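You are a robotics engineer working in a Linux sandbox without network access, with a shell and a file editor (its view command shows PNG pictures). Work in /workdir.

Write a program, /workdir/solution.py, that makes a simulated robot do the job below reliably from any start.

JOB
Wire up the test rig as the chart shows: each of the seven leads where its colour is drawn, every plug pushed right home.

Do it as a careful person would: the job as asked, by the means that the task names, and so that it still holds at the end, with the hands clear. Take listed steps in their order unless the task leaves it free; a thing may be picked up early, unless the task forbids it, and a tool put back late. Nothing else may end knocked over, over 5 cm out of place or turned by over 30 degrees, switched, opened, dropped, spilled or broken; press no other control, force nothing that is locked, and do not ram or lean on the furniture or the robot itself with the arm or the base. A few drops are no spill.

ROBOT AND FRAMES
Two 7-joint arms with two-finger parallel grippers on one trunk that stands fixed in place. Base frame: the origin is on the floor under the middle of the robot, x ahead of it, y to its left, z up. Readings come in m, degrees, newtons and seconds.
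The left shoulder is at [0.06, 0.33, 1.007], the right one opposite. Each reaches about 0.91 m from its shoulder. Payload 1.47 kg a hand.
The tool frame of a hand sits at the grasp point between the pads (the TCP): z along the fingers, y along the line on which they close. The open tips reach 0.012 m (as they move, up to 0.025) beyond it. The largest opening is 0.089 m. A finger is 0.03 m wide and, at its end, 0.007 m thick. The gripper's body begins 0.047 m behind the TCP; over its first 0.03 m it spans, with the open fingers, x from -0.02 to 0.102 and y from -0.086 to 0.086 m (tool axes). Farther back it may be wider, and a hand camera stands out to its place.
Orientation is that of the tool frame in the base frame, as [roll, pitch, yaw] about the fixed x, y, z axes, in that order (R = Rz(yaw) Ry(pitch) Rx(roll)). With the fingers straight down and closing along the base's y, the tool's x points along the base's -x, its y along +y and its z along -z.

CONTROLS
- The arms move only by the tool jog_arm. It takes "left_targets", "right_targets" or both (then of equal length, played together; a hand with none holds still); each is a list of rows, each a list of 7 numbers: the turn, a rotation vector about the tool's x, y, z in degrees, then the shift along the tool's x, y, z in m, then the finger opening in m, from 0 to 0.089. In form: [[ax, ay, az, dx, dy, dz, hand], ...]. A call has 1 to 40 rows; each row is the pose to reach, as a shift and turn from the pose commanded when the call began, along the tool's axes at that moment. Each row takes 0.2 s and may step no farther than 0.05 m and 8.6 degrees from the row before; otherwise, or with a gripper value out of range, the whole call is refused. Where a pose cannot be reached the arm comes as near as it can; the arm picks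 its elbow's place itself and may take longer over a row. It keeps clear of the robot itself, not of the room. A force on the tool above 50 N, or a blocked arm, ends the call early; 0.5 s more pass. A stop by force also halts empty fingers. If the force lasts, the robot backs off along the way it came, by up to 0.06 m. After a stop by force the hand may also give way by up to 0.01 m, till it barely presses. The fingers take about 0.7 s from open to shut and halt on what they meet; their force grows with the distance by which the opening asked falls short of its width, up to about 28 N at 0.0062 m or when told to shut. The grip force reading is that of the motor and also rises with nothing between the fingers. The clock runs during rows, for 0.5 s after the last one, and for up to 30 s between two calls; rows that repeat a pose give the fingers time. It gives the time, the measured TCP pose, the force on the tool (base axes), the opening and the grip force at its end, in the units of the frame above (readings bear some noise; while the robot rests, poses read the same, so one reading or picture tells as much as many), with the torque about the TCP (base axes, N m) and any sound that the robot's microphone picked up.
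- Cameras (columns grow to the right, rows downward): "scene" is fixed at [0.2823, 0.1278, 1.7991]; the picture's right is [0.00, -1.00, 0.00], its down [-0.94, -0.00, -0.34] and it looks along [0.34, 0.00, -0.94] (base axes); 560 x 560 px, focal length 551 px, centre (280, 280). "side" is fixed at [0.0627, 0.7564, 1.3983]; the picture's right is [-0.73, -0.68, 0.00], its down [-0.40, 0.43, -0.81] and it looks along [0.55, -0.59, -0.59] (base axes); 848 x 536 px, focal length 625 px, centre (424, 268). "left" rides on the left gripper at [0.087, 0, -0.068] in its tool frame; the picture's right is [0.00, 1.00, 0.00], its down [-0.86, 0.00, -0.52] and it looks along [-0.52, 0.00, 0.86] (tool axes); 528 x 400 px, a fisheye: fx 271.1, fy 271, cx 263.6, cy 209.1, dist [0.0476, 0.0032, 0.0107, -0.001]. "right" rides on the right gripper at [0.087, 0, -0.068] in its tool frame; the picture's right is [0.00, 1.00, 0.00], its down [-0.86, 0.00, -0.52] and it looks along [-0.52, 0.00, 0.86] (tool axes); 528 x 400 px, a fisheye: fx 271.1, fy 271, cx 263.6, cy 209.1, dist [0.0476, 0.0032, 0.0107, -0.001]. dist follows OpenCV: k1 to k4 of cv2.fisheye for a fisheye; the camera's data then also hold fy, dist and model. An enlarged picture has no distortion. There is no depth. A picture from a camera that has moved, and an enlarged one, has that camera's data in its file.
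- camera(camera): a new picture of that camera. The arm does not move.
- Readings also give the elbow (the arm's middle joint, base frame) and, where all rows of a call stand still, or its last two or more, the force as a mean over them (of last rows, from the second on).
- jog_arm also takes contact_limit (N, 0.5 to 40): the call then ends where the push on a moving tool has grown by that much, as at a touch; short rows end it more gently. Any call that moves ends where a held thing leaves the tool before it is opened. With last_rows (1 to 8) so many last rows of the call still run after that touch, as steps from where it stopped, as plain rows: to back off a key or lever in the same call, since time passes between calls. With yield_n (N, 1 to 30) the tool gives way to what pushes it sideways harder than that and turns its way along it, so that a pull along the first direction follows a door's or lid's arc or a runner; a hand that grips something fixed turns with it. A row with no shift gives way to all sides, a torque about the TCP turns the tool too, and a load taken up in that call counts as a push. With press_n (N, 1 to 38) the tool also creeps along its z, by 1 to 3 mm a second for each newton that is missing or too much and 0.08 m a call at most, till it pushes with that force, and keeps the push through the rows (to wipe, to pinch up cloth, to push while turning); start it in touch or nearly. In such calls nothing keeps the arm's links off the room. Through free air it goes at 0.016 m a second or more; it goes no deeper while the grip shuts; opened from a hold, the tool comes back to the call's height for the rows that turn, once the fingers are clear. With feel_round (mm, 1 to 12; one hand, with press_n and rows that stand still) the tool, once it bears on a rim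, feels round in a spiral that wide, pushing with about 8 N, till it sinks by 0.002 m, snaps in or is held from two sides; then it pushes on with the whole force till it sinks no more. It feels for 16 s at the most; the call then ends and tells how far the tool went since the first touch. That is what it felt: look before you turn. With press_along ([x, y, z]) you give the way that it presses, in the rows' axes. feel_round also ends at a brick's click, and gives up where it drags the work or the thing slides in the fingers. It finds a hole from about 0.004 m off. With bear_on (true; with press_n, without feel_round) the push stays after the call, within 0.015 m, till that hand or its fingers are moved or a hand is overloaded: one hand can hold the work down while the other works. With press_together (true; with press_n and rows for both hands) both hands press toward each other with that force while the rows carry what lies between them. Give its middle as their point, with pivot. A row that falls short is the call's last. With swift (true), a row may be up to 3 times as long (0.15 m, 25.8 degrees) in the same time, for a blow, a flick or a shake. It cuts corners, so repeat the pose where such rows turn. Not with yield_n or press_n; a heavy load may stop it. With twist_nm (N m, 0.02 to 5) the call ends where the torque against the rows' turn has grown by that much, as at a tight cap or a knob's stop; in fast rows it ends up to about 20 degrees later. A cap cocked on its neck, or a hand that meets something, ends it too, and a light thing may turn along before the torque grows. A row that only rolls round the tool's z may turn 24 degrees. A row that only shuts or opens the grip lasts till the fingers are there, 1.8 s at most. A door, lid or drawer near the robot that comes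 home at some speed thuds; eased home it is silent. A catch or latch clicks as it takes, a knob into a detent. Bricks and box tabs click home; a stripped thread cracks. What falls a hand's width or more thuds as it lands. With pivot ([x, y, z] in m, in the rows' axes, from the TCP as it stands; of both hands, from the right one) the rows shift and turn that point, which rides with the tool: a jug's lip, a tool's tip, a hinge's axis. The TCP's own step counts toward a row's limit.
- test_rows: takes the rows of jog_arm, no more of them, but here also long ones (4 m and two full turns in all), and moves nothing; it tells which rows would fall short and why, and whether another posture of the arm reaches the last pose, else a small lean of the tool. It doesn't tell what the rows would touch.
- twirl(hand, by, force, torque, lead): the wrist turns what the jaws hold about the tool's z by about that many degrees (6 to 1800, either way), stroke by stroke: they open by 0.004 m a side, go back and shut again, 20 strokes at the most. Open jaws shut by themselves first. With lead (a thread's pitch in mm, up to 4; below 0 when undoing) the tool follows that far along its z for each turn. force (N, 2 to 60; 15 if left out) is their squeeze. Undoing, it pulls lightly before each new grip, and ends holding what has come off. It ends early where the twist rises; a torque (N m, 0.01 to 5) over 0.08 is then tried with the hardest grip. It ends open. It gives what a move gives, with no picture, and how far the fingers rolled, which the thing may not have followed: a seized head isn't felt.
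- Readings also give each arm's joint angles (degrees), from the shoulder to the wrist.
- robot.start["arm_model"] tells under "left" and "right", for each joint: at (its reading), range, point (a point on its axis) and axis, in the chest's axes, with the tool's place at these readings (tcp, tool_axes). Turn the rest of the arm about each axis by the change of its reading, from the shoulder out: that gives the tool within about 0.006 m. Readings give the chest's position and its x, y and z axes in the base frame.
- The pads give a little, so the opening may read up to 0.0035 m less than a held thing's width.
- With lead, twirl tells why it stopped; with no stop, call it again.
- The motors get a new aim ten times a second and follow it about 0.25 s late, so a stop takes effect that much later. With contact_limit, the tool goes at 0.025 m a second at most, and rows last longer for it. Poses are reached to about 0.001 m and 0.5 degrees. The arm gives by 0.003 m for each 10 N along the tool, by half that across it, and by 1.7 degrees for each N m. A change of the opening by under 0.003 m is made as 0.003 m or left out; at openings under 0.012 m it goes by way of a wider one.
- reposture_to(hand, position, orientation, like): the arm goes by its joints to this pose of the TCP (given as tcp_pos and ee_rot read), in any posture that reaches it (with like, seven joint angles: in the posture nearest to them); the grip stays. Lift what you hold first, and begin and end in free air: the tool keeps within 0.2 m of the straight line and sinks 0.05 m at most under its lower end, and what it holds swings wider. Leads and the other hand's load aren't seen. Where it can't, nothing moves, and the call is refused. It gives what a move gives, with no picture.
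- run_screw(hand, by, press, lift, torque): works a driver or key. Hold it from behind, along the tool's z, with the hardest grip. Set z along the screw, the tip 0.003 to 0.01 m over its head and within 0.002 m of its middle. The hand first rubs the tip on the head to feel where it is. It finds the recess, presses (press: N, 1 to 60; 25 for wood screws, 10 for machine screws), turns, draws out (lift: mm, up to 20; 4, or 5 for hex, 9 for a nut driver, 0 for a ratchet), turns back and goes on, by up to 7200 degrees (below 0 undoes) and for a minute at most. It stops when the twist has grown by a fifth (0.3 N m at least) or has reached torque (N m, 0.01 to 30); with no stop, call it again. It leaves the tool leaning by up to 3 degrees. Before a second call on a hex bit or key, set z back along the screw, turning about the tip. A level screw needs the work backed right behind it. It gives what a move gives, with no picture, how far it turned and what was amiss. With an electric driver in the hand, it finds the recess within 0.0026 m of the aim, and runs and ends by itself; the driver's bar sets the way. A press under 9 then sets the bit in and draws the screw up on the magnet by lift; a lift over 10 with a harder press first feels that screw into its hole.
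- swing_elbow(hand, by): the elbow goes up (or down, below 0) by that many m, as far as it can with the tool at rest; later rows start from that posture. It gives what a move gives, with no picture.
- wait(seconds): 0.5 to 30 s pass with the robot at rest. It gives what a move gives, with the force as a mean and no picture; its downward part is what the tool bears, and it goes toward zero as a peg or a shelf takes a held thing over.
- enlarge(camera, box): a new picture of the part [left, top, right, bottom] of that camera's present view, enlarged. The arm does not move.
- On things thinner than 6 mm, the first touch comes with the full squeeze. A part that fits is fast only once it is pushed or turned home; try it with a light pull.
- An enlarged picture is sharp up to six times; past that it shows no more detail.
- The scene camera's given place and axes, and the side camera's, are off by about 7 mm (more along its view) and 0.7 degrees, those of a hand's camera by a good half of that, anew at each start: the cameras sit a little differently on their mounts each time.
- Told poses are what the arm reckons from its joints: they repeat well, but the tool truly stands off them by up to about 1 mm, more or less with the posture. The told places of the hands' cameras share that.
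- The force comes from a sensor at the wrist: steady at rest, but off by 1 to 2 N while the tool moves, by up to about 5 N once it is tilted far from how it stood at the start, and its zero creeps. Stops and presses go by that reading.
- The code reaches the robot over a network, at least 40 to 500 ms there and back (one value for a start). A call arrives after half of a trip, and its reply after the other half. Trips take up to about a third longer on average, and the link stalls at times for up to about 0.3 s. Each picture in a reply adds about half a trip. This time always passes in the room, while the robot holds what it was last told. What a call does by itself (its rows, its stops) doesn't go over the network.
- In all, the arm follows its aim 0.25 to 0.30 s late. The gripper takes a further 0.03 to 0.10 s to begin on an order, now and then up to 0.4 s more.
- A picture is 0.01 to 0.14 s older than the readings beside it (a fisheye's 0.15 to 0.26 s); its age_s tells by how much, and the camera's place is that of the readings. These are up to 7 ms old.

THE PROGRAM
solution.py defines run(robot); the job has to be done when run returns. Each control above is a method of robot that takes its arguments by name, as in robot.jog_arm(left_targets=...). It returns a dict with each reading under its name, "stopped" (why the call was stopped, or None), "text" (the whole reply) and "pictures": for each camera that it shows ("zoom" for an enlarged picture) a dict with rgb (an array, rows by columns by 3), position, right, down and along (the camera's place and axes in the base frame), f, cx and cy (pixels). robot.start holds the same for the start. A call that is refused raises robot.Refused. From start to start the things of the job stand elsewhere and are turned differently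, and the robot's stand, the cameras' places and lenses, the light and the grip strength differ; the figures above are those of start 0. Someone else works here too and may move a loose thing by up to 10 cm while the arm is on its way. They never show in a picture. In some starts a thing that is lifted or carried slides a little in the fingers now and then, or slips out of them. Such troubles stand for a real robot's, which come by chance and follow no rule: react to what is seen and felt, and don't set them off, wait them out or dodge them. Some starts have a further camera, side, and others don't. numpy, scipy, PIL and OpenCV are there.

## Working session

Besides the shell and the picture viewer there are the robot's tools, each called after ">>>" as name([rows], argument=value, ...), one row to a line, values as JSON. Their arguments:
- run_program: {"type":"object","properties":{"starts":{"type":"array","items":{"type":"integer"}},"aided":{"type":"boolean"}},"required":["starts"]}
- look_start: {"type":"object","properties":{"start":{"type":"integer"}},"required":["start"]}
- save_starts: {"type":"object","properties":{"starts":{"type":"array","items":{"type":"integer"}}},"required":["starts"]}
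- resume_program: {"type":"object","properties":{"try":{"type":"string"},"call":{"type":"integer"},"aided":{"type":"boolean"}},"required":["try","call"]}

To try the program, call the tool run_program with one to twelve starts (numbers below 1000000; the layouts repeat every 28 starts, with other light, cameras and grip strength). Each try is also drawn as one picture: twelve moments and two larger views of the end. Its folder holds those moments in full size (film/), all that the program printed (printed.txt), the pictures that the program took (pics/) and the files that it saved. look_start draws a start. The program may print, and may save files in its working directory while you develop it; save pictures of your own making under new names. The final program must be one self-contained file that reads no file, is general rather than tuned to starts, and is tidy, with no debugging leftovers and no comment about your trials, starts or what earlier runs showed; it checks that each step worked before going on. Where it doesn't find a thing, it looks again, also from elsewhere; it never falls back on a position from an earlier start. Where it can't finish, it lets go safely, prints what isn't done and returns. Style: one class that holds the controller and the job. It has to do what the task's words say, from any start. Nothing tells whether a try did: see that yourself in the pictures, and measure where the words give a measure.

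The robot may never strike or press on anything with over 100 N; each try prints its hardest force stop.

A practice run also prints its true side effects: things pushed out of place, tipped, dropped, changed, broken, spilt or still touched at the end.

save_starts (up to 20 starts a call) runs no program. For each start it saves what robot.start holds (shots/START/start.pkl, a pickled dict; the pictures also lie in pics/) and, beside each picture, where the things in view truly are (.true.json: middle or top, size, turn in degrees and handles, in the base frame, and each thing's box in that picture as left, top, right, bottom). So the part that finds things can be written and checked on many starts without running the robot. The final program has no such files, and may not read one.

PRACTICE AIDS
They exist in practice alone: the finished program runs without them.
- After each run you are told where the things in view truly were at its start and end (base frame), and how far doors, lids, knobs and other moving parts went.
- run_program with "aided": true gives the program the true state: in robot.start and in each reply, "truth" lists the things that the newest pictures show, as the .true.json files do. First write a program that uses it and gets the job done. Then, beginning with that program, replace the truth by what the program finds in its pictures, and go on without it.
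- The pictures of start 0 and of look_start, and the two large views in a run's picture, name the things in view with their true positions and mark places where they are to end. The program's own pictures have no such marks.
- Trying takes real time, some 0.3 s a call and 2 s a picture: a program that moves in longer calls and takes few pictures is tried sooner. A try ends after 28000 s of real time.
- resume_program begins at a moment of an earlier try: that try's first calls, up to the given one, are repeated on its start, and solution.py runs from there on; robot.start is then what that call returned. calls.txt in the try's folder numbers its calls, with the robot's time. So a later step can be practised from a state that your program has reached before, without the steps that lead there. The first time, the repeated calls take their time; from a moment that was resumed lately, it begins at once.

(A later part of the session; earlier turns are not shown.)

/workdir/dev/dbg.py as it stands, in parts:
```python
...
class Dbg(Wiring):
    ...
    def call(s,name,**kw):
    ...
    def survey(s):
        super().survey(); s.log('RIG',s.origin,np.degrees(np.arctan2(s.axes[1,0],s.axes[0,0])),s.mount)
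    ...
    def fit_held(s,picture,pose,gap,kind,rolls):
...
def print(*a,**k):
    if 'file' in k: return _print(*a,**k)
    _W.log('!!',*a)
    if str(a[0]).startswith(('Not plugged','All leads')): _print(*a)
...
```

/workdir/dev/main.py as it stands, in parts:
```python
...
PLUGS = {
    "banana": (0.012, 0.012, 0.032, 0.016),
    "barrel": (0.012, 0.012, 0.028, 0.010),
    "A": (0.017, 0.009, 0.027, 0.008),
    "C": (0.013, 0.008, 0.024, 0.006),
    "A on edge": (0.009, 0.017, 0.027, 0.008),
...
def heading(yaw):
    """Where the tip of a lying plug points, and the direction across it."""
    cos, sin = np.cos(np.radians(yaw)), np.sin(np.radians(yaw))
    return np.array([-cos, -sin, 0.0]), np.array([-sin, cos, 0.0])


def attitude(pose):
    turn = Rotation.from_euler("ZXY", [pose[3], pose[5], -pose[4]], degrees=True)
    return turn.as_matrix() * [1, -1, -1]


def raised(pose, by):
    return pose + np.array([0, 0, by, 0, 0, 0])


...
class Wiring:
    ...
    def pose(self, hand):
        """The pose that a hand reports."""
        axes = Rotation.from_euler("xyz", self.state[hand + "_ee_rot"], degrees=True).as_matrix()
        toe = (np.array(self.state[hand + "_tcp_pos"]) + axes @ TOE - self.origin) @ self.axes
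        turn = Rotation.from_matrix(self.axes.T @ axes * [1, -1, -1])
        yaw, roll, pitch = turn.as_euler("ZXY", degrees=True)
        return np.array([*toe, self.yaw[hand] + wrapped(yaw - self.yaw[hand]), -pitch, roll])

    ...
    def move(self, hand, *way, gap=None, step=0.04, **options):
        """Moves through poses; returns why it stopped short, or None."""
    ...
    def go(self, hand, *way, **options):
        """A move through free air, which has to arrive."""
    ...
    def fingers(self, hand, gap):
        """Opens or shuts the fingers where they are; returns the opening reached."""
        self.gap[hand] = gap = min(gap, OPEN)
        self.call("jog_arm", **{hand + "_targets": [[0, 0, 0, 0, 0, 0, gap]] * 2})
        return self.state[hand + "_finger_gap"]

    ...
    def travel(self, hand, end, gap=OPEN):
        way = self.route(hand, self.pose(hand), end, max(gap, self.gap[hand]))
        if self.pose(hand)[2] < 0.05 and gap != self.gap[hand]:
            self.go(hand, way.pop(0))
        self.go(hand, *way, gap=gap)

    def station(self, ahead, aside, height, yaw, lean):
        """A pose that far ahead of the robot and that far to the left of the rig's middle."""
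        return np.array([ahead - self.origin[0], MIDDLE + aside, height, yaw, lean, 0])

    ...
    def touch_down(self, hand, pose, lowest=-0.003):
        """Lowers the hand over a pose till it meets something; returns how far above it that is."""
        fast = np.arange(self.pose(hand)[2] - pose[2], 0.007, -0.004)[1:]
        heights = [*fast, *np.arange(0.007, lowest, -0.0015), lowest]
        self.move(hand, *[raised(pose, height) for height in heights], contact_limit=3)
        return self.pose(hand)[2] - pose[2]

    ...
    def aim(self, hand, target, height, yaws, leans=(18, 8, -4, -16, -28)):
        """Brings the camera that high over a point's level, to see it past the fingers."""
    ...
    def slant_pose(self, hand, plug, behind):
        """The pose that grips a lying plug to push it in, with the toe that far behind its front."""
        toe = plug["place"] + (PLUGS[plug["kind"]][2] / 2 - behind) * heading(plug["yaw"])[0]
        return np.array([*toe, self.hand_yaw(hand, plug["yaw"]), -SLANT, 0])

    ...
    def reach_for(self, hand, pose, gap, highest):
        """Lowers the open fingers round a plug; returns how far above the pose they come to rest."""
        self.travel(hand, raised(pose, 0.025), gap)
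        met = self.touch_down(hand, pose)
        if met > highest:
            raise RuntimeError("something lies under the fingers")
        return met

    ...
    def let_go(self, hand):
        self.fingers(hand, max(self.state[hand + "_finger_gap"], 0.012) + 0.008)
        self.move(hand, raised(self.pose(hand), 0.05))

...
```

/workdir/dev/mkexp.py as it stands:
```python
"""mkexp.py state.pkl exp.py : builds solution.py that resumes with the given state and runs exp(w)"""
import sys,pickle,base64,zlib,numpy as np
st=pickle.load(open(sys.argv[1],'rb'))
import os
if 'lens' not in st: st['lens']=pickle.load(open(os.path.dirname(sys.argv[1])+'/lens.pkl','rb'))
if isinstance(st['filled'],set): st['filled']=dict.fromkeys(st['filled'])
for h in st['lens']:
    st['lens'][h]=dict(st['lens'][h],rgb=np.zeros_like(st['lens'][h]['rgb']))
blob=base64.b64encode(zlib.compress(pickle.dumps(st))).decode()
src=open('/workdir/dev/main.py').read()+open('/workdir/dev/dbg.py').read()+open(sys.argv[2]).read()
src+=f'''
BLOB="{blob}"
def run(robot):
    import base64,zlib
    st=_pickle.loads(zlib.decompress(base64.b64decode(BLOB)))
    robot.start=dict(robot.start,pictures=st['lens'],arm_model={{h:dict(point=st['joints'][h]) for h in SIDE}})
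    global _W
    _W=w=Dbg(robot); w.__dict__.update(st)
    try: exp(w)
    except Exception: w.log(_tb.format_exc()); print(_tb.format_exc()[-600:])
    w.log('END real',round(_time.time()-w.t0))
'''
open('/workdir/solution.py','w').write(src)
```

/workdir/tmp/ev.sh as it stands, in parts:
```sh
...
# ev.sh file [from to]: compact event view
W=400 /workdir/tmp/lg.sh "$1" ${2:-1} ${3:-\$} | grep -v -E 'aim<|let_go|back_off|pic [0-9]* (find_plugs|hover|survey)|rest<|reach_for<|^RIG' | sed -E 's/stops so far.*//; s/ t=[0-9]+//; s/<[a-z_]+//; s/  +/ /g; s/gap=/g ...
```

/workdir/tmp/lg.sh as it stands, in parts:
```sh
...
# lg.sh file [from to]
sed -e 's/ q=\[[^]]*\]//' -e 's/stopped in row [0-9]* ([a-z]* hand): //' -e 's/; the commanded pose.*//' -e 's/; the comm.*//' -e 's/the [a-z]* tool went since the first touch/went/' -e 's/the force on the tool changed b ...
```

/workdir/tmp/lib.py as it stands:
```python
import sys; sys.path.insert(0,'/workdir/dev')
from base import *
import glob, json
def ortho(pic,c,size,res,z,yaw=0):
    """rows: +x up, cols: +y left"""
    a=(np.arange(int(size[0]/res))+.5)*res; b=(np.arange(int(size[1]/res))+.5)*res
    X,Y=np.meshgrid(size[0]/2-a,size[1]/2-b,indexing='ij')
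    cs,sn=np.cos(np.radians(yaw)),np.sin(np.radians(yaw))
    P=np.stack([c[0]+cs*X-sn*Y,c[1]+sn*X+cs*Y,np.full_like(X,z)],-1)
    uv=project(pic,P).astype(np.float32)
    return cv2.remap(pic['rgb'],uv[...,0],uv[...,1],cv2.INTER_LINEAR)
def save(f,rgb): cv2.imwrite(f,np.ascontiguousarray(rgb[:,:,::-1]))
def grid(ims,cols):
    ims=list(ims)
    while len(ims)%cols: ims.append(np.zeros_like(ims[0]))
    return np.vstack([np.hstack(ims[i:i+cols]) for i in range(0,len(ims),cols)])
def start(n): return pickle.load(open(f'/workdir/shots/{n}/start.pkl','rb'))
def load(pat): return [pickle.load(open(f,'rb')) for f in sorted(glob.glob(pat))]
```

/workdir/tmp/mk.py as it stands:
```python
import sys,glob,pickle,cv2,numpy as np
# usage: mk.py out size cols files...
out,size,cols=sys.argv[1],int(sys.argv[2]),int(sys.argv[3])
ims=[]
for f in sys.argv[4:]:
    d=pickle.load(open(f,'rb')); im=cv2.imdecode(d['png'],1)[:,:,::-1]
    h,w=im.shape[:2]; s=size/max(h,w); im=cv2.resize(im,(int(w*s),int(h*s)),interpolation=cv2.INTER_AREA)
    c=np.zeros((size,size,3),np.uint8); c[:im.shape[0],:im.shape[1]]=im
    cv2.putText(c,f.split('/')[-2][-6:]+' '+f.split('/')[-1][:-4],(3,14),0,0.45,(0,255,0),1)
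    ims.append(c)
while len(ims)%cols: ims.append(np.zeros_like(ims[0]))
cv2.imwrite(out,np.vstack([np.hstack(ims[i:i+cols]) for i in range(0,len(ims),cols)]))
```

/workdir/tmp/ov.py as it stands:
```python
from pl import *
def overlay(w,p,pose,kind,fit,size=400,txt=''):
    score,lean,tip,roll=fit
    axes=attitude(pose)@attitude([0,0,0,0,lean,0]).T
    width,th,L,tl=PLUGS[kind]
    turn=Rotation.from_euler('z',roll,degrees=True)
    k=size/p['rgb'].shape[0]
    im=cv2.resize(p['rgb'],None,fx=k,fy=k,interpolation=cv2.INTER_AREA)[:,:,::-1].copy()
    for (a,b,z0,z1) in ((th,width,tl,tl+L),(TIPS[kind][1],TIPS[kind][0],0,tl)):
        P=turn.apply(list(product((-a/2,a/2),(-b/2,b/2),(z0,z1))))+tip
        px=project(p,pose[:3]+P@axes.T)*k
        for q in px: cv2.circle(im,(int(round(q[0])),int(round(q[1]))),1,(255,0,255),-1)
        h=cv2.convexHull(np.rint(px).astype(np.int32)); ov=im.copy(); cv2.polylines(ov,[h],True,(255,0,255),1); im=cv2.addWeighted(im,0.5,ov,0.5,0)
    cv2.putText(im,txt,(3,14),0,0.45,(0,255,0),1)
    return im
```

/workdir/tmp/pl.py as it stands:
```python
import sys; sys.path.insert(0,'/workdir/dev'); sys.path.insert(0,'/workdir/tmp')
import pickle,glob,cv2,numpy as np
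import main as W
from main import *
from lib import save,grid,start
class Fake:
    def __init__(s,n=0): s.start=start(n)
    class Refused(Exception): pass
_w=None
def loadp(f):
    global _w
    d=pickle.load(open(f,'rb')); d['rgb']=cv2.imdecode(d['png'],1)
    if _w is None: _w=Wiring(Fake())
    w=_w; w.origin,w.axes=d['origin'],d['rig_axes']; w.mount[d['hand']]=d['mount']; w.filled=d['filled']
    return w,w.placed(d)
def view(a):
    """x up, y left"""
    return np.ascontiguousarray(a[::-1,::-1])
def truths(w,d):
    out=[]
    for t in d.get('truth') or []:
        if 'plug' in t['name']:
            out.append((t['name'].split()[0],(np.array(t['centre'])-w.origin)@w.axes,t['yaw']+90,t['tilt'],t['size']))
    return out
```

```bash
cd /workdir && cat runs/027_start3/log.txt | tr -s ' ' | cut -c1-200
```

```text
green C [-0.056 -0.451 0. ] 336
grip [ -0.0451 -0.4586 0. -24. -8. 0. ] 0.023
gap 0.0132
pose [-0.0472 -0.332 0.4601 -0.2366 -7.8 0.0991] [-0.3, -0.2, -1.1]
559.8 []
561.4 []
563.0 []
564.5 []
569.6 []
blue C [-0.0875 -0.292 0. ] 24
grip [-0.0756 -0.2867 0.0032 24. -8. 10. ] 0.023
gap 0.0137
pose [-0.0461 -0.3303 0.4593 0.2632 -7.9 0.0991] [-0.4, 0.1, -1.3]
611.8 []
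613.4 []
614.9 []
616.5 []
621.5 []
white C [ 0.016 -0.332 0. ] 28
grip [ 0.0345 -0.3221 0.0103 28. 20. 0. ] 0.023
gap 0.0128
pose [-0.046 -0.3309 0.4603 -0.1199 20.1003 0.2817] [-1.2, -1.1, -1.3]
663.2 ['[ -5. -318. 47.] tilt 12 yaw 82.0 [17. 9. 35.]', '[ -67. -331. 454.] tilt 90 yaw -90.0 [13. 8. 30.]']
664.8 ['[ -3. -325. 46.] tilt 10 yaw 81.0 [17. 9. 35.]', '[ -67. -331. 454.] tilt 90 yaw -90.0 [13. 8. 30.]']
666.3 ['[ -3. -328. 46.] tilt 10 yaw 81.0 [17. 9. 35.]', '[ -67. -331. 454.] tilt 90 yaw -90.0 [13. 8. 30.]']
667.9 ['[ -3. -328. 46.] tilt 10 yaw 81.0 [17. 9. 35.]', '[ -67. -331. 454.] tilt 90 yaw -90.0 [13. 8. 30.]']
673.0 ['[ -3. -328. 46.] tilt 10 yaw 81.0 [17. 9. 35.]', '[ -67. -331. 454.] tilt 90 yaw -90.0 [13. 8. 30.]']
```

View /workdir/runs/027_start3/o.png

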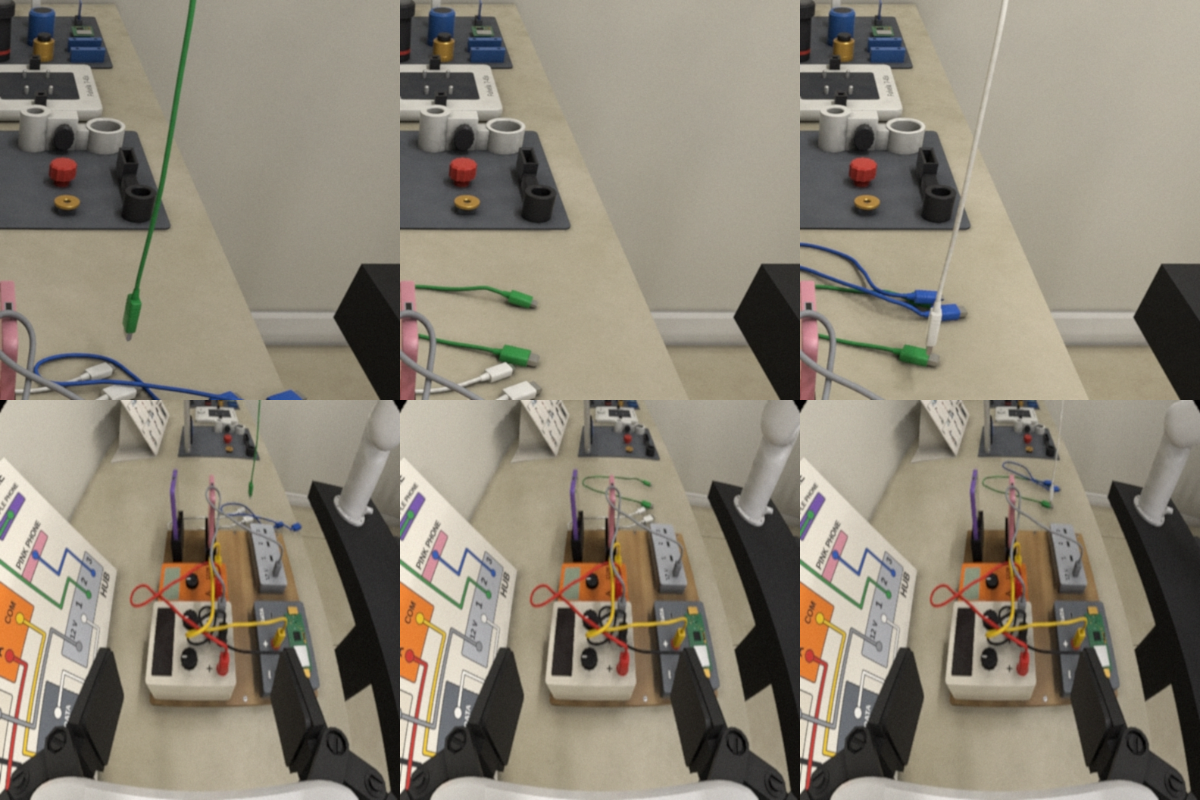

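```bash
cd /workdir && cat > tmp/g1.py <<'EOF'
import sys,time
from ov import *
from multiprocessing import Pool
def one(f):
    w,p=loadp(f); pose,gap,kind,rolls=pickle.load(open(f[:-3]+'arg','rb'))
    t=time.time(); fit=w.fit_held(p,pose,gap,kind,rolls); t=time.time()-t
    tr=[x for x in truths(w,p) if np.linalg.norm(x[1]-pose[:3])<0.04]
    sc,lean,tip,roll=fit; axes=attitude(pose)@attitude([0,0,0,0,lean,0]).T
    c=pose[:3]+axes@(tip+[0,0,(PLUGS[kind][2]+PLUGS[kind][3])/2])
    txt=f"{f[9:-10]} {p['job'][0][:3]} s{sc*1e3:.0f} l{lean} tip {tip[0]*1e3:.1f} {tip[2]*1e3:.1f} r{roll:.0f}"
    bad=False
    if tr:
        e=(c-tr[0][1])*1e3; txt+=f" | tilt {tr[0][3]} err {e[0]:.1f} {e[1]:.1f} {e[2]:.1f}"; bad=abs(abs(lean-pose[4])-tr[0][3])>3 or max(abs(e[[0,2]]))>2.5
    return txt+(' BAD' if bad else ''),overlay(w,p,pose,kind,fit,300,txt[:30]),bad,t
if __name__=='__main__':
    fs=sorted(sum((glob.glob(a) for a in sys.argv[1:]),[]))
    with Pool(8) as P: R=P.map(one,fs)
    for r in R: print(r[0])
    print('bad',sum(r[2] for r in R),'of',len(R),'time',np.mean([r[3] for r in R]))
    ims=[r[1] for r in R if r[2]][:15]
    if ims:
        while len(ims)%5: ims.append(ims[0]*0)
        cv2.imwrite('/workdir/tmp/m.png',np.vstack([np.hstack(ims[i:i+5]) for i in range(0,len(ims),5)]))
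EOF
nproc; PYTHONPATH=tmp python tmp/g1.py 'runs/023_start*/p*_gauge.pkl' | cut -c1-90
```

```text
2Traceback (most recent call last):
  File "/workdir/tmp/g1.py", line 2, in <module>
    from ov import *
  File "/workdir/tmp/ov.py", line 1, in <module>
    from pl import *
  File "/workdir/tmp/pl.py", line 2, in <module>
    import pickle,glob,cv2,numpy as np
ModuleNotFoundError: No module named 'cv2'
```

```bash
cd /workdir && sed -i 's/Pool(8)/Pool(2)/' tmp/g1.py && python tmp/g1.py 'runs/023_start*/p*_gauge.pkl' | cut -c1-90
```

```text
start1/p012 bla s30 l60.0 tip -6.2 -43.3 r0 | tilt 1 err -0.8 0.3 1.6
start1/p037 bla s30 l60.0 tip -11.0 -46.0 r0 | tilt 1 err 0.3 0.4 0.9
start1/p066 bla s28 l60.0 tip -12.7 -46.0 r0 | tilt 0 err 0.3 0.2 1.4
start1/p070 bla s32 l58.0 tip -6.7 -41.0 r0 | tilt 1 err -0.5 0.3 1.4
start3/p012 bla s32 l62.0 tip -7.2 -45.5 r0 | tilt 1 err -1.9 0.6 -2.0
start3/p023 bla s30 l60.0 tip -6.7 -42.3 r0 | tilt 1 err -0.7 -0.4 1.2
start3/p028 red s36 l62.0 tip -6.7 -43.3 r0 | tilt 0 err -1.0 -0.0 0.7
start3/p035 red s33 l78.0 tip -2.7 -51.3 r0 | tilt 1 err -5.0 0.7 -5.6 BAD
start3/p040 yel s33 l60.0 tip -7.0 -43.5 r0 | tilt 1 err -1.0 0.0 0.7
start3/p047 yel s35 l60.0 tip -6.7 -41.8 r0 | tilt 0 err -0.8 -0.2 0.4
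start3/p052 gre s23 l62.0 tip -6.5 -38.0 r0 | tilt 1 err -1.1 -0.0 0.4
start3/p057 gre s24 l60.0 tip -6.7 -36.5 r0 | tilt 1 err -0.6 -0.1 0.9
start3/p064 whi s14 l68.0 tip -15.2 -16.0 r0 | tilt 2 err -11.1 -2.4 17.5 BAD
start3/p066 whi s15 l70.0 tip -9.0 -16.0 r0 | tilt 15 err -6.7 -1.4 14.4 BAD
start3/p068 whi s17 l42.0 tip 8.0 -16.8 r0 | tilt 19 err 9.2 1.8 13.0 BAD
start4/p013 bla s34 l60.0 tip -7.0 -44.5 r0 | tilt 1 err -1.5 -0.3 0.6
start4/p020 bla s34 l60.0 tip -7.0 -44.5 r0 | tilt 1 err -1.5 -0.8 0.5
start4/p025 red s37 l58.0 tip -8.5 -43.3 r0 | tilt 1 err -1.8 -0.0 0.7
start4/p027 red s37 l60.0 tip -13.0 -45.3 r0 | tilt 1 err -0.6 -0.8 0.4
start4/p029 red s37 l60.0 tip -12.7 -44.8 r0 | tilt 0 err -0.9 -0.9 0.4
start4/p035 red s35 l32.0 tip -9.7 -69.5 r0 | tilt 1 err 18.8 -4.1 -25.3 BAD
start4/p037 red s36 l60.0 tip -13.0 -48.2 r0 | tilt 1 err -1.6 -1.0 0.2
start4/p039 red s35 l60.0 tip -13.0 -48.0 r0 | tilt 1 err -0.7 -0.7 0.7
start4/p050 red s44 l58.0 tip 8.0 -57.8 r0 | tilt 0 err 14.2 -3.4 -14.9 BAD
start4/p052 red s36 l60.0 tip -12.7 -47.3 r0 | tilt 0 err -0.9 -1.1 0.4
start4/p054 red s35 l58.0 tip -13.2 -46.0 r0 | tilt 2 err -0.8 -0.2 0.7
start4/p056 red s34 l58.0 tip -13.5 -46.0 r0 | tilt 2 err -0.6 -0.4 0.3
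start4/p061 red s38 l60.0 tip -6.7 -43.8 r0 | tilt 0 err -0.9 -0.4 -0.0
start4/p068 red s42 l50.0 tip 3.8 -60.3 r0 | tilt 1 err 15.5 -4.7 -16.5 BAD
start4/p074 yel s37 l60.0 tip -7.0 -43.8 r0 | tilt 1 err -1.0 -0.1 0.8
start5/p011 bla s34 l58.0 tip -5.7 -43.3 r0 | tilt 0 err 0.8 0.6 -0.0
start5/p018 bla s34 l56.0 tip -7.5 -43.5 r0 | tilt 3 err 0.5 0.1 -0.3
start5/p023 red s34 l60.0 tip -5.0 -43.5 r0 | tilt 0 err 1.2 0.0 -0.3
start5/p034 red s35 l58.0 tip -6.0 -43.5 r0 | tilt 0 err 0.8 0.5 -0.3
start5/p039 yel s36 l60.0 tip -5.0 -44.5 r0 | tilt 0 err 1.1 0.0 0.2
start5/p044 yel s40 l60.0 tip -5.5 -47.3 r0 | tilt 1 err 0.7 -0.1 -0.3
start5/p049 gre s25 l62.0 tip -5.2 -38.3 r0 | tilt 1 err 0.4 -0.3 -0.9
start5/p064 gre s26 l58.0 tip -11.5 -40.0 r0 | tilt 1 err 0.3 -0.1 -0.5
start5/p074 gre s26 l54.0 tip -7.0 -30.8 r0 | tilt 4 err 0.6 1.8 -0.1
start5/p076 gre s24 l54.0 tip -14.0 -33.5 r0 | tilt 5 err 1.0 -0.1 -0.5
start5/p078 gre s25 l54.0 tip -13.7 -33.5 r0 | tilt 5 err 0.5 0.5 -0.7
start5/p084 gre s27 l58.0 tip -12.5 -39.8 r0 | tilt 1 err 0.8 -0.1 -0.2
bad 7 of 42 time 1.5336690516698928
```

```bash
cd /workdir && python tmp/mk.py tmp/m.png 440 3 runs/023_start3/p06{3_back,4_gauge,5_second,6_gauge}.pkl runs/023_start5/p07{4_gauge,5_second}.pkl; python - <<'EOF'
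import sys; sys.path.insert(0,'tmp')
from pl import *
w,p=loadp('runs/023_start3/p064_gauge.pkl'); print(p['rgb'].shape,p['f'],p['position'],p['axes'][2])
w,p=loadp('runs/023_start3/p023_gauge.pkl'); print(p['rgb'].shape,p['f'],p['position'],p['axes'][2])
EOF
```

```text
(528, 528, 3) 1368.5 [0.1308 0.1537 0.3498] [ 0.0086 -0.5533 -0.833 ]
(528, 528, 3) 1398.4 [ 0.1351 -0.3424  0.3583] [ 0.0004  0.5602 -0.8284]Traceback (most recent call last):
  File "/workdir/tmp/mk.py", line 6, in <module>
    d=pickle.load(open(f,'rb')); im=cv2.imdecode(d['png'],1)[:,:,::-1]
                  ~~~~^^^^^^^^
FileNotFoundError: [Errno 2] No such file or directory: 'runs/023_start3/p063_back.pkl'
```

```bash
cd /workdir && python tmp/mk.py tmp/m.png 440 3 $(ls runs/023_start3/p06[0-7]*{back,gauge,second}.pkl | head -4) runs/023_start5/p07{4_gauge,5_second}.pkl
```

```text
(no output)
```

View /workdir/tmp/m.png

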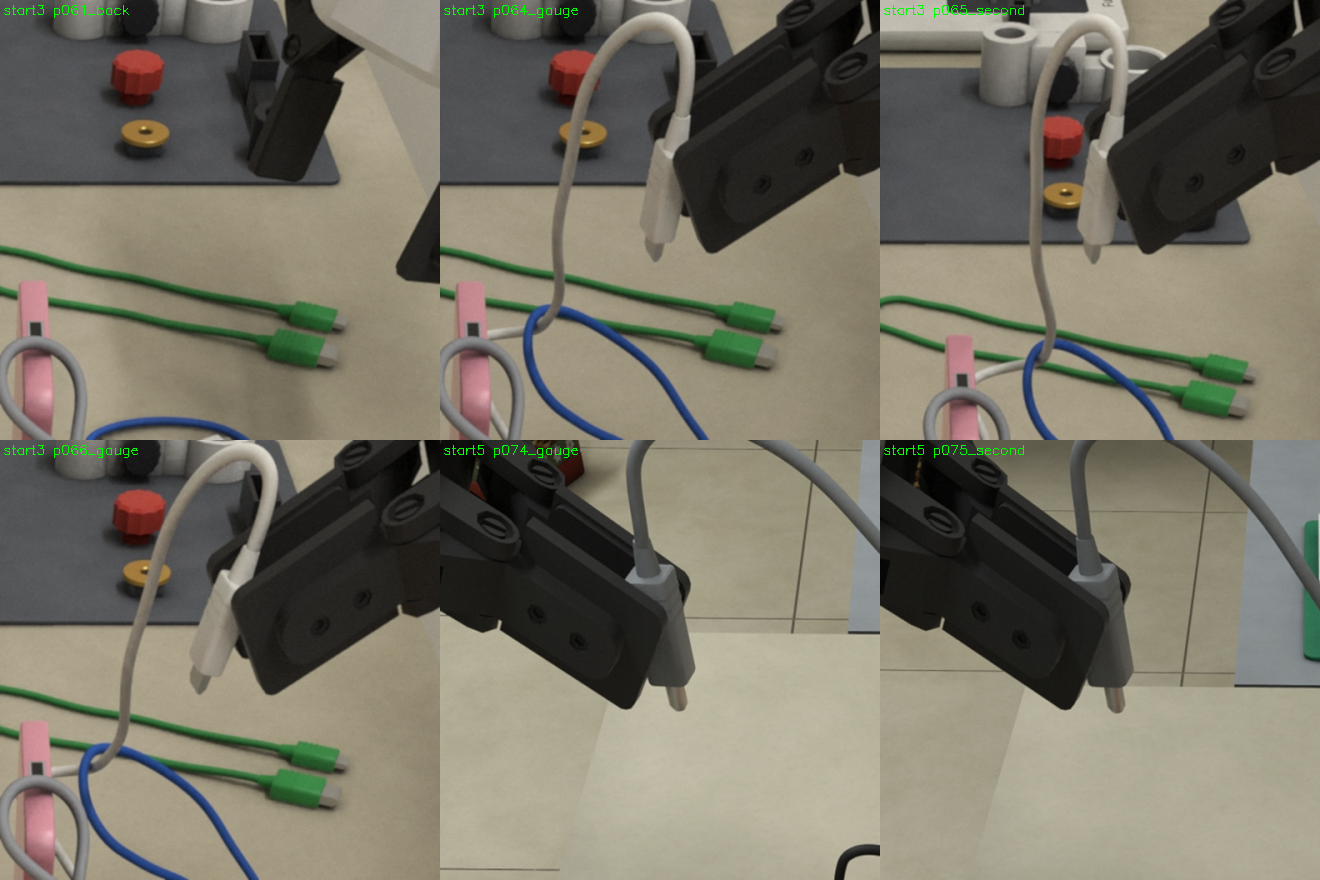

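```bash
cd /workdir && grep -E '^  (32[3-9]|33[0-6]) ' runs/023_start3/log.txt | sed -E 's/q=\[[^]]*\]//; s/ t=[0-9]+//; s/the commanded pose.*//' | cut -c1-250; python - <<'EOF'
import sys; sys.path.insert(0,'tmp')
from pl import *
for f in ('p063_look_closely','p064_gauge'):
    w,p=loadp(glob.glob('runs/023_start3/'+f[:4]+'*.pkl')[0])
    print([(t[0],np.round(t[1]*1e3,1),t[2],t[3]) for t in truths(w,p) if t[0]=='white'])
EOF
```

```text
  324 reach_for<take r [-29.1 -336.8 24.8 | 28 -29.9 0] F=[0.1, 0.4, -1.1] gap=22.5 
  325 touch_down<reach_for r [-28.9 -336.9 0.4 | 28 -30.3 0] F=[0.2, 0.5, -0.6] gap=22.5  stopped in row 12 (right hand): the force on the tool changed by as much as was asked; 
  326 fingers<take r [-28.9 -336.9 0.4 | 28 -30.3 0] F=[0.3, 0.5, -0.9] gap=13.2 
  327 gauge<deliver r [62.7 -194.8 200.6 | 12 60.2 -0] F=[-2.7, -1.5, -1.7] gap=12.8 
  329 fit_held<gauge r [77.8 -195.1 216.2 | 12 60.2 -0] F=[-2.7, -1.6, -1.6] gap=12.8 
  331 push_in<deliver r [3.9 -43.6 100.2 | -0 59.9 0] F=[-2.7, -1.6, -1.5] gap=12.8 
  332 push_in<deliver r [4.2 -44.2 77.1 | -0 60.1 -0] F=[-2.4, -1.8, -1.4] gap=12.8 
  333 press<push_in r [-1.8 -44.1 63.4 | -1 61.1 -0] F=[0.9, -4.5, 5.2] gap=13.2  the right tool went since the first touch: [-0.0055, 0.0002, -0.0046]
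  334 press<push_in r [-1.8 -44.1 63.4 | -1 61.1 -0] F=[-2.4, -1.9, -0.8] gap=13.2  stopped in row 2 (right hand): the force on the tool changed by as much as was asked; 
  335 deliver<take r [-1.8 -43.9 93.6 | -0 61.1 -0] F=[-2.6, -1.9, -1.3] gap=13.2 
  336 gauge<deliver r [64.0 -195.2 199.9 | 12 59.7 -0] F=[-2.9, -1.3, -1.6] gap=13.2 
[('white', array([  -3. , -302.7,    4.2]), 41.0, 90), ('white', array([ -43.9, -344.8,    4.2]), 28.0, 88)]
[('white', array([ -16. , -293.7,    9.2]), 58.0, 90), ('white', array([  58.9, -195.6,  184.2]), 12.0, 2)]
```

```bash
cd /workdir && cat >> dev/dbg.py <<'EOF'
def _truth(w,h,pt=None):
    w.call('camera',camera=h); P=w.pose(h)[:3] if pt is None else pt
    for t in w.truth or []:
        c=(np.array(t['centre'])-w.origin)@w.axes if 'plug' in t['name'] else 9
        if np.linalg.norm(c-P)<0.035: return f"rel {np.round((c-P)*1e3,1)} z {t['centre'][2]} tilt {t['tilt']}"
def _heard(r): return ' '.join(l[7:] for l in r['text'].split('\n') if l.startswith('heard'))
def _went(r): return ' '.join(l[l.find('['):] for l in r['text'].split('\n') if 'went' in l)
EOF
cat > dev/x10.py <<'EOF'
def exp(w):
    h='right'; S='jig DATA'; w.yaw[h]=w.pose(h)[3]
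    log=w.log; w.log=lambda *a:None
    plug=dict(kind='C',place=np.array([-0.0439,-0.3448,0]),yaw=28)
    sl=45; behind=0.0225
    slant=w.slant_pose(h,plug,behind); slant[4]=-sl
    w.reach_for(h,slant,0.023,0.003); w.fingers(h,0)
    mouth=np.array([*w.sockets[S]+[0.004,0,behind+0.006],0,90-sl,0])
    w.travel(h,raised(mouth,0.02),0); log(_truth(w,h))
    F0=np.array(w.state[h+'_wrist_force'])
    for dx,dy in [(0,0),(1,0),(-1,0),(2,0),(-2,0),(0,1),(0,-1),(0,2),(0,-2),(3,0),(-3,0)]:
        m=mouth+[dx*1e-3,dy*1e-3,0,0,0,0]
        w.move(h,raised(m,0.004)); p0=w.pose(h)
        w.move(h,raised(m,-0.007),step=0.001,contact_limit=3); p=w.pose(h)
        log(dx,dy,'from',np.round((p0-mouth)[:2]*1e3,1),'to',np.round((p-mouth)[:3]*1e3,1),np.round(w.state[h+'_wrist_force']-F0,1),_truth(w,h))
        w.move(h,raised(p,0.008),step=0.003)
    for dx,dy,f in [(2,1,3),(-2,-1,3),(2,-2,5),(-3,0,5),(0,0,12)]:
        m=mouth+[dx*1e-3,dy*1e-3,0,0,0,0]
        w.move(h,raised(m,0.003)); t=w.state['clock']
        r=w.call('jog_arm',right_targets=[[0]*7]*3,press_n=f,feel_round=4,press_along=(-attitude(m)[2]).tolist()); p=w.pose(h)
        log('feel',dx,dy,f,'to',np.round((p-mouth)[:3]*1e3,1),np.round(w.state[h+'_wrist_force']-F0,1),_went(r),_heard(r),(r['stopped'] or '')[28:60],round(w.state['clock']-t),_truth(w,h))
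        w.move(h,raised(p,0.012),step=0.003)
EOF
python dev/mkexp.py runs/023_start3/state_0316.pkl dev/x10.py
```

```text
(no output)
```

>>> resume_program(try="023_start3", call=316, aided=true)

```text
start 3: the program ran to its end; ended at 742 s after 69 calls; force stops 0; side effects: tr white lead b is still touched; picture: runs/028_start3/film.png
truly, at the start (base frame, m): black lead middle [0.647, 0.22, 0.753]; black plug middle [0.518, 0.205, 0.756], turned -76.0 degrees; black plug middle [0.527, 0.172, 0.756], turned -76.0 degrees; red lead middle [0.627, 0.261, 0.753]; red plug middle [0.518, 0.29, 0.756], turned -122.0 degrees; red plug middle [0.5, 0.261, 0.756], turned -122.0 degrees; yellow lead middle [0.546, 0.354, 0.753]; yellow plug middle [0.419, 0.377, 0.756], turned -93.0 degrees; yellow plug middle [0.418, 0.343, 0.756], turned -93.0 degrees; grey lead middle [0.635, 0.481, 0.753]; grey plug middle [0.51, 0.455, 0.756], turned -64.0 degrees; grey plug middle [0.525, 0.425, 0.756], turned -64.0 degrees; white lead middle [0.592, -0.204, 0.752]; white plug middle [0.466, -0.22, 0.754], turned -62.0 degrees; white plug middle [0.482, -0.25, 0.754], turned -62.0 degrees; blue lead middle [0.455, -0.228, 0.757]
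truly, at the end (base frame, m): black lead middle [0.565, 0.097, 0.843]; black plug middle [0.467, 0.125, 0.795], turned -90.0 degrees; black plug middle [0.567, 0.093, 0.829], turned 0.0 degrees; red lead middle [0.633, 0.062, 0.862]; red plug middle [0.567, 0.007, 0.803], turned -90.0 degrees; red plug middle [0.567, 0.128, 0.829], turned -91.0 degrees; yellow lead middle [0.562, 0.068, 0.865]; yellow plug middle [0.567, -0.031, 0.803], turned -90.0 degrees; yellow plug middle [0.467, 0.082, 0.795], turned -90.0 degrees; grey lead middle [0.546, -0.033, 0.875]; grey plug middle [0.443, -0.04, 0.794], turned 179.0 degrees; grey plug middle [0.567, 0.058, 0.83], turned -90.0 degrees; white lead middle [0.489, -0.08, 0.834]; white plug middle [0.448, -0.213, 0.759], turned -131.0 degrees; white plug middle [0.468, 0.039, 0.809], turned -90.0 degrees; blue lead middle [0.442, -0.142, 0.81]
```

```bash
cd /workdir && cat $(ls -d runs/* | tail -1)/log.txt | tr -s ' ' | cut -c1-200
```

```text
rel [ -4.2 -0.3 -10.3] z 0.825 tilt 1
0 0 from [ 0.4 -0.6] to [ 0.3 0.2 -3. ] [0.6 0.4 0.9] rel [ -3.6 0.3 -10.3] z 0.802 tilt 1
1 0 from [1.2 0.4] to [ 1. 0.2 -2.3] [-0.5 0. 0.3] rel [ -4.3 0.2 -10. ] z 0.803 tilt 0
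-1 0 from [-0.6 -0.5] to [-1.2 0.5 -3.3] [0. 0. 0.2] rel [ -4.1 -0.1 -10. ] z 0.802 tilt 0
2 0 from [ 1.8 -0.6] to [ 1.8 -0.1 -2. ] [-0.2 0. 0. ] rel [ -5.1 0.5 -10.3] z 0.803 tilt 2
-2 0 from [-1.9 -0.4] to [-1.9 0.1 -3.3] [ 0. -0.1 0.3] rel [ -4.4 0.3 -10. ] z 0.802 tilt 2
0 1 from [-0.3 1.6] to [ 0.5 1.3 -3.3] [-0.2 0. 0.7] rel [ -4.8 0.2 -10. ] z 0.802 tilt 2
0 -1 from [ 0. -0.9] to [-0.4 -0.8 -3.4] [-0.1 0. 0.7] rel [-4.9 0.3 -9.9] z 0.802 tilt 2
0 2 from [-0.3 2.5] to [ 0.2 2.2 -3.3] [ 0.4 -0.2 0.6] rel [ -4.6 0.2 -10. ] z 0.802 tilt 2
0 -2 from [ 0.3 -2.6] to [-0. -2.1 -3.3] [ 0. -0.1 0.7] rel [ -4.3 0.6 -10. ] z 0.802 tilt 2
3 0 from [2.9 0.2] to [ 3.1 -0. -2.9] [0. 0.1 0.8] rel [ -5.4 0.5 -10.4] z 0.802 tilt 5
-3 0 from [-2.2 -0.3] to [-2.9 0. -3. ] [ 0.2 -0.4 0.6] rel [ -5.4 0.4 -10.3] z 0.802 tilt 5
feel 2 1 3 to [-4.8 0.7 -3.3] [-0.2 -0.6 1.2] [-0.0075, 0.0005, -0.0003] 15 rel [ -4.5 -0.2 -10. ] z 0.802 tilt 4
feel -2 -1 3 to [-1.4 -7.5 -4.1] [-0.7 -0.1 5.8] [0.0003, -0.0059, -0.0008] 18 rel [-3.9 0. -9.2] z 0.802 tilt 2
feel 2 -2 5 to [-2.4 -1.6 -5.9] [ 0.8 -0.5 5.4] [-0.0041, -0.0018, -0.0018] 18 rel [-2.9 0.1 -8.4] z 0.801 tilt 8
feel -3 0 5 to [-6.3 0.7 -6.8] [-2.1 -5.9 6.1] [-0.0036, 0.0015, -0.0015] 18 rel [-1. -0.2 -7.5] z 0.801 tilt 17
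feel 0 0 12 to [ 1.9 -2.4 -7. ] [ 0.8 -4.6 9.2] [0.0016, -0.0028, -0.0005] 18 rel [-1.2 -0.1 -7.3] z 0.801 tilt 20
```

```bash
cd /workdir && python - <<'EOF'
import glob,re
for f in sorted(glob.glob('runs/0[12]*/log.txt')):
    cur=None
    for l in open(f):
        if l.startswith('=='): cur=' '.join(l.split()[1:4])
        if cur and cur.split()[0] in('white','green','blue') and 'went since' in l:
            m=re.search(r'\[([^\]]*)\] F=.*gap=(\S+).*touch: (\[[^\]]*\])',l)
            print(f[5:15],cur[:16].ljust(16),m.group(1),m.group(2),m.group(3),'SNAP' if 'snap' in l else '')
EOF
```

```text
015_start0 green hub 2      -22.6 -192.5 62.6 | -0 33.2 -0 0.0 [-0.0018, 0.0004, -0.0057] 
015_start0 green hub 2      -37.6 -198.7 41.8 | -2 33.5 -1 0.0 [-0.0153, -0.004, -0.0089] 
015_start0 green hub 2      -8.2 -193.9 55.9 | -4 42.5 2 17.2 [0.0082, 0.0011, -0.0151] 
015_start0 green hub 2      -22.7 -191.9 53.5 | -2 38.9 -0 17.2 [-0.0035, 0.0026, -0.016] SNAP
015_start0 blue hub 3       -19.8 -227.8 54.7 | -1 41.7 -0 17.2 [-0.0022, 0.0002, -0.0137] SNAP
015_start0 white hub 1      -18.2 -157.5 55.8 | -1 38.6 -0 17.2 [-0.0011, -0.0001, -0.0107] SNAP
015_start0 white jig DATA   3.0 -43.0 54.7 | -2 36.9 0 13.3 [-0.0015, 0.0002, -0.0073] 
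015_start1 green hub 2      -21.1 -194.5 53.8 | -3 37.8 -1 17.2 [-0.0017, -0.0001, -0.0103] SNAP
015_start1 green purple pho 189.1 -209.8 164.4 | -3 42.7 -0 12.8 [-0.0001, -0.0005, -0.0148] SNAP
015_start1 blue hub 3       -21.9 -228.9 56.8 | -3 33.0 -1 17.2 [-0.0019, 0.0015, -0.0046] 
015_start1 blue pink phone  118.6 -189.8 165.4 | 1 42.9 1 13.2 [0.0, -0.0019, -0.0126] SNAP
015_start1 white hub 1      -26.2 -160.5 53.4 | 3 34.6 1 16.8 [-0.006, -0.0034, -0.0039] 
015_start2 green hub 2      -19.1 -192.5 55.1 | -2 38.1 -1 16.8 [-0.0012, 0.0023, -0.0112] SNAP
015_start2 blue hub 3       -20.8 -226.9 54.1 | -2 37.6 -0 16.8 [-0.0016, 0.0021, -0.0109] SNAP
015_start4 green hub 2      -20.5 -193.1 54.7 | -1 39.9 0 16.6 [-0.0009, 0.0, -0.0122] SNAP
015_start4 blue hub 3       -18.5 -228.1 55.3 | -1 39.7 0 17.0 [-0.0008, 0.0002, -0.0098] SNAP
015_start4 blue pink phone  113.4 -187.1 163.5 | -3 34.0 0 13.3 [-0.0014, 0.0017, -0.0026] 
021_start0 white jig DATA   3.6 -43.8 63.7 | -0 61.8 0 12.7 [0.0001, -0.0006, -0.0087] SNAP
021_start1 white jig DATA   3.6 -44.7 63.7 | -0 61.6 1 13.2 [-0.0002, -0.0011, -0.0074] SNAP
021_start1 white hub 1      -20.0 -158.8 62.1 | -0 61.2 0 16.8 [0.0001, -0.0005, -0.0074] SNAP
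021_start1 green hub 2      -25.2 -193.0 64.0 | -0 61.1 0 17.2 [-0.0047, 0.0003, -0.0042] 
021_start1 green hub 2      -27.0 -193.3 63.1 | -0 60.8 0 17.2 [-0.0018, -0.0002, -0.0006] 
021_start1 green hub 2      -23.7 -198.7 61.9 | -2 61.1 -1 16.8 [-0.0035, -0.0052, -0.0025] 
021_start1 green hub 2      -49.0 -188.6 36.1 | -0 63.5 1 0.0 [-0.0157, -0.0026, -0.0268] 
021_start3 white jig DATA   3.7 -44.6 63.4 | 0 61.5 0 13.2 [-0.0002, -0.0008, -0.0051] SNAP
021_start3 green hub 2      -21.5 -193.8 63.5 | -1 59.7 -1 17.2 [-0.0025, 0.0, -0.0049] 
021_start3 green hub 2      -22.0 -193.9 63.6 | -2 60.9 -1 17.2 [-0.0004, 0.0006, -0.0004] 
021_start3 green purple pho 189.8 -208.4 170.3 | -0 62.1 0 13.2 [0.0006, 0.0008, -0.0067] SNAP
021_start5 white jig DATA   3.1 -43.9 63.9 | -0 62.2 1 13.2 [-0.0006, -0.0004, -0.0081] SNAP
021_start5 white hub 1      -20.4 -157.8 62.3 | -0 62.0 0 17.3 [-0.0001, 0.0002, -0.0078] SNAP
021_start5 green hub 2      -21.1 -192.7 62.9 | -0 61.8 1 17.3 [-0.0007, 0.0005, -0.0085] SNAP
021_start5 green purple pho 189.2 -208.1 171.5 | 0 62.1 0 13.2 [0.0005, 0.0005, -0.0068] SNAP
021_start5 blue hub 3       -20.2 -227.8 63.3 | 0 62.5 0 17.3 [0.0, 0.0002, -0.0091] SNAP
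021_start5 blue pink phone  118.3 -189.1 174.7 | 0 60.3 0 13.2 [0.0022, -0.0001, -0.0026] 
021_start5 blue pink phone  118.0 -190.8 174.9 | -2 60.7 0 13.2 [-0.0003, -0.0003, -0.0001] 
023_start3 white jig DATA   -1.8 -44.1 63.4 | -1 61.1 -0 13.2 [-0.0055, 0.0002, -0.0046] 
023_start3 white jig DATA   3.6 -41.5 63.5 | -4 61.0 0 13.2 [-0.0001, 0.0047, -0.0022] 
023_start3 white jig DATA   2.7 -33.7 63.3 | -2 60.5 -0 13.2 [-0.0013, 0.011, -0.0005] 
```

```bash
cd /workdir && cat > dev/x11.py <<'EOF'
def seat(w,h,zero,limit):
    out=[]
    for i in range(10):
        F=(np.array(w.state[h+'_wrist_force'])-zero)@w.axes; p=w.pose(h)
        out.append(f"{F[2]:.0f}{'*' if w.snapped else ''}@{p[2]*1e3:.1f}")
        if F[2]>(limit if not w.snapped else 12): break
        dz=-0.003
        shift=np.array([*F[:2]*0.0004,dz])-0.3*dz*heading(p[3])[0]*(F[2]>2)
        w.call('jog_arm',**{h+'_targets':[[0,0,0,*shift@attitude(p),0]]*3})
    return ' '.join(out)
def exp(w):
    h='right'; log=w.log; w.log=lambda *a:None
    rng=np.random.default_rng(int(w.origin[0]*1e6))
    w.travel('left',w.station(0.6,0.19,0.25,-90,65))
    col,kind,S='white','C','jig DATA'
    def lying():
        w.aim(h,np.array([0,-0.38,0]),0.3,[60,30,90]); w.call('camera',camera=h)
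        for t in w.truth:
            if t['name']==col+' plug' and abs(t['size'][0]-PLUGS[kind][0])<0.001:
                c=(np.array(t['centre'])-w.origin)@w.axes; yaw=t['yaw']+90
                log('   lies',np.round(c*1e3),yaw,t['tilt'])
                return dict(kind=kind,place=c*[1,1,0]-heading(yaw)[0]*PLUGS[kind][3]/2,yaw=yaw)
    home=None
    for i in range(12):
        if _time.time()-w.t0>800: break
        sl,behind,mode=[(30,0.027,'feel'),(45,0.022,'own'),(45,0.022,'feel'),(30,0.027,'own')][i%4]
        plug=lying()
        if plug is None: log('not seen'); break
        slant=w.slant_pose(h,plug,behind); slant[4]=-sl
        try: met=w.reach_for(h,slant,0.023,0.003)
        except RuntimeError as e: log(e); break
        g=w.fingers(h,0)
        mouth=np.array([*w.sockets[S]+[0.004,0,behind+0.006],0,90-sl,0])
        err=rng.normal(0,0.0008,2); m=mouth+[*err,0,0,0,0]
        w.travel(h,raised(m,0.02),0); w.move(h,raised(m,0.004)); t0=_truth(w,h); w.snapped=False
        zero=np.array(w.state[h+'_wrist_force']); down=(-attitude(m)[2]).tolist()
        if mode=='feel':
            r=w.call('jog_arm',right_targets=[[0]*7]*3,press_n=14,feel_round=3,press_along=down); info=_went(r)
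        else:
            w.move(h,raised(m,-0.004),step=0.0007,contact_limit=2); p=w.pose(h); z0=p[2]; info=f"touch {np.round((p-mouth)[:3]*1e3,1)}"
            for turn in (1,-1):
                k=np.arange(1,41); rad=0.0025*np.minimum(np.sqrt(k/36),(40-k)/4); ang=turn*np.sqrt(k/36)*2*np.pi*4
                rows=[[0,0,0,*np.array([r*np.cos(a),r*np.sin(a),0])@attitude(p),0] for r,a in zip(rad,ang)]
                w.call('jog_arm',right_targets=rows,press_n=3,press_along=down); p=w.pose(h); info+=f" sank {(z0-p[2])*1e3:.1f}"
                if z0-p[2]>0.0012 or w.snapped: break
        p=w.pose(h); t1=_truth(w,h); s1=w.snapped
        s=seat(w,h,zero,22)
        log(sl,mode,f"g{g*1e3:.1f} met {met*1e3:.1f} err",np.round(err*1e3,1),t0,'|',info,np.round((p-mouth)[:3]*1e3,1),'SNAP' if s1 else '',t1[t1.find('z'):] if t1 else None,'|',s,'|','OK' if w.snapped else 'FAIL')
        w.move(h,raised(w.pose(h),-0.003),step=0.001,contact_limit=1)
        w.move(h,raised(w.pose(h),0.03),step=0.005)
        put=np.array([-0.06,-0.36,0,20,-sl,0]); w.travel(h,raised(put,0.04)+[0.03,0.01,0,0,0,0],0); w.go(h,raised(put,0.02)); w.touch_down(h,put); w.let_go(h)
def run(robot):
    global _W
    _W=w=Dbg(robot)
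    try: w.survey(); exp(w)
    except Exception: Dbg.log(w,_tb.format_exc())
EOF
cat dev/main.py dev/dbg.py dev/x11.py > solution.py; grep -n -E 'RIG|pic|Error|cannot' runs/023_start6/log.txt | cut -c1-150 | head -50; cat runs/023_start6/log.txt | sed -n 1,6p | cut -c1-200
```

```text
4:  pic 1 survey
6:  pic 2 survey
8:  pic 3 survey
10:  pic 4 survey
14:  pic 5 survey
15:  cannot follow [ 0.04 -0.11  0.25 55.   18.    0.  ] (row 2: the arm is stretched; short by 0.016 m and 32.0 degrees; anoth
16:  cannot follow [ 0.04 -0.11  0.25 40.   18.    0.  ] (row 2: the arm is stretched; short by 0.016 m and 32.0 degrees; anoth
17:  cannot follow [ 0.03 -0.1   0.25 25.   18.    0.  ] (row 2: the arm is stretched; short by 0.016 m and 32.0 degrees; anoth
20:  pic 6 survey
22:  pic 7 survey
24:  pic 8 survey
26:  pic 9 survey
30:  pic 10 survey
31:  cannot follow [ 0.04 -0.11  0.25 43.   18.    0.  ] (row 1: the arm is stretched; short by 0.007 m and 13.0 degrees; anoth
32:  cannot follow [ 0.03 -0.1   0.25 28.   18.    0.  ] (row 1: the arm is stretched; short by 0.007 m and 13.0 degrees; anoth
35:  pic 11 survey
37:  pic 12 survey
39:  pic 13 survey
41:  pic 14 survey
45:  pic 15 survey
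56:    super().survey(); s.log('RIG',s.origin,np.degrees(np.arctan2(s.axes[1,0],s.axes[0,0])),s.mount)
59:    raise RuntimeError("the rig was not found")
60:RuntimeError: the rig was not found
  1 t=3 rest<survey l [-219.8 340.4 299.6 | -90 0.1 0] F=[0.2, 0.0, 0.0] gap=88.7 q=[-22, -33, -6, 129, -3, 84, -117]
  2 t=5 rest<survey r [-220.6 -600.1 299.5 | 90 0.1 0] F=[0.1, 0.1, 0.4] gap=88.7 q=[-22, -33, -6, 129, -3, 84, -116]
  4 t=10 aim<survey l [-69.7 -89.4 290.7 | -180 -15.9 -0] F=[-0.3, 0.4, 0.0] gap=88.7 q=[8, -3, 15, 108, -6, 60, -154]
  pic 1 survey
  7 t=11 aim<survey l [28.5 -95.6 264.8 | -170 2.0 0] F=[0.1, 0.1, 0.0] gap=88.7 q=[10, 36, 13, 56, -7, 91, -149]
  pic 2 survey
```

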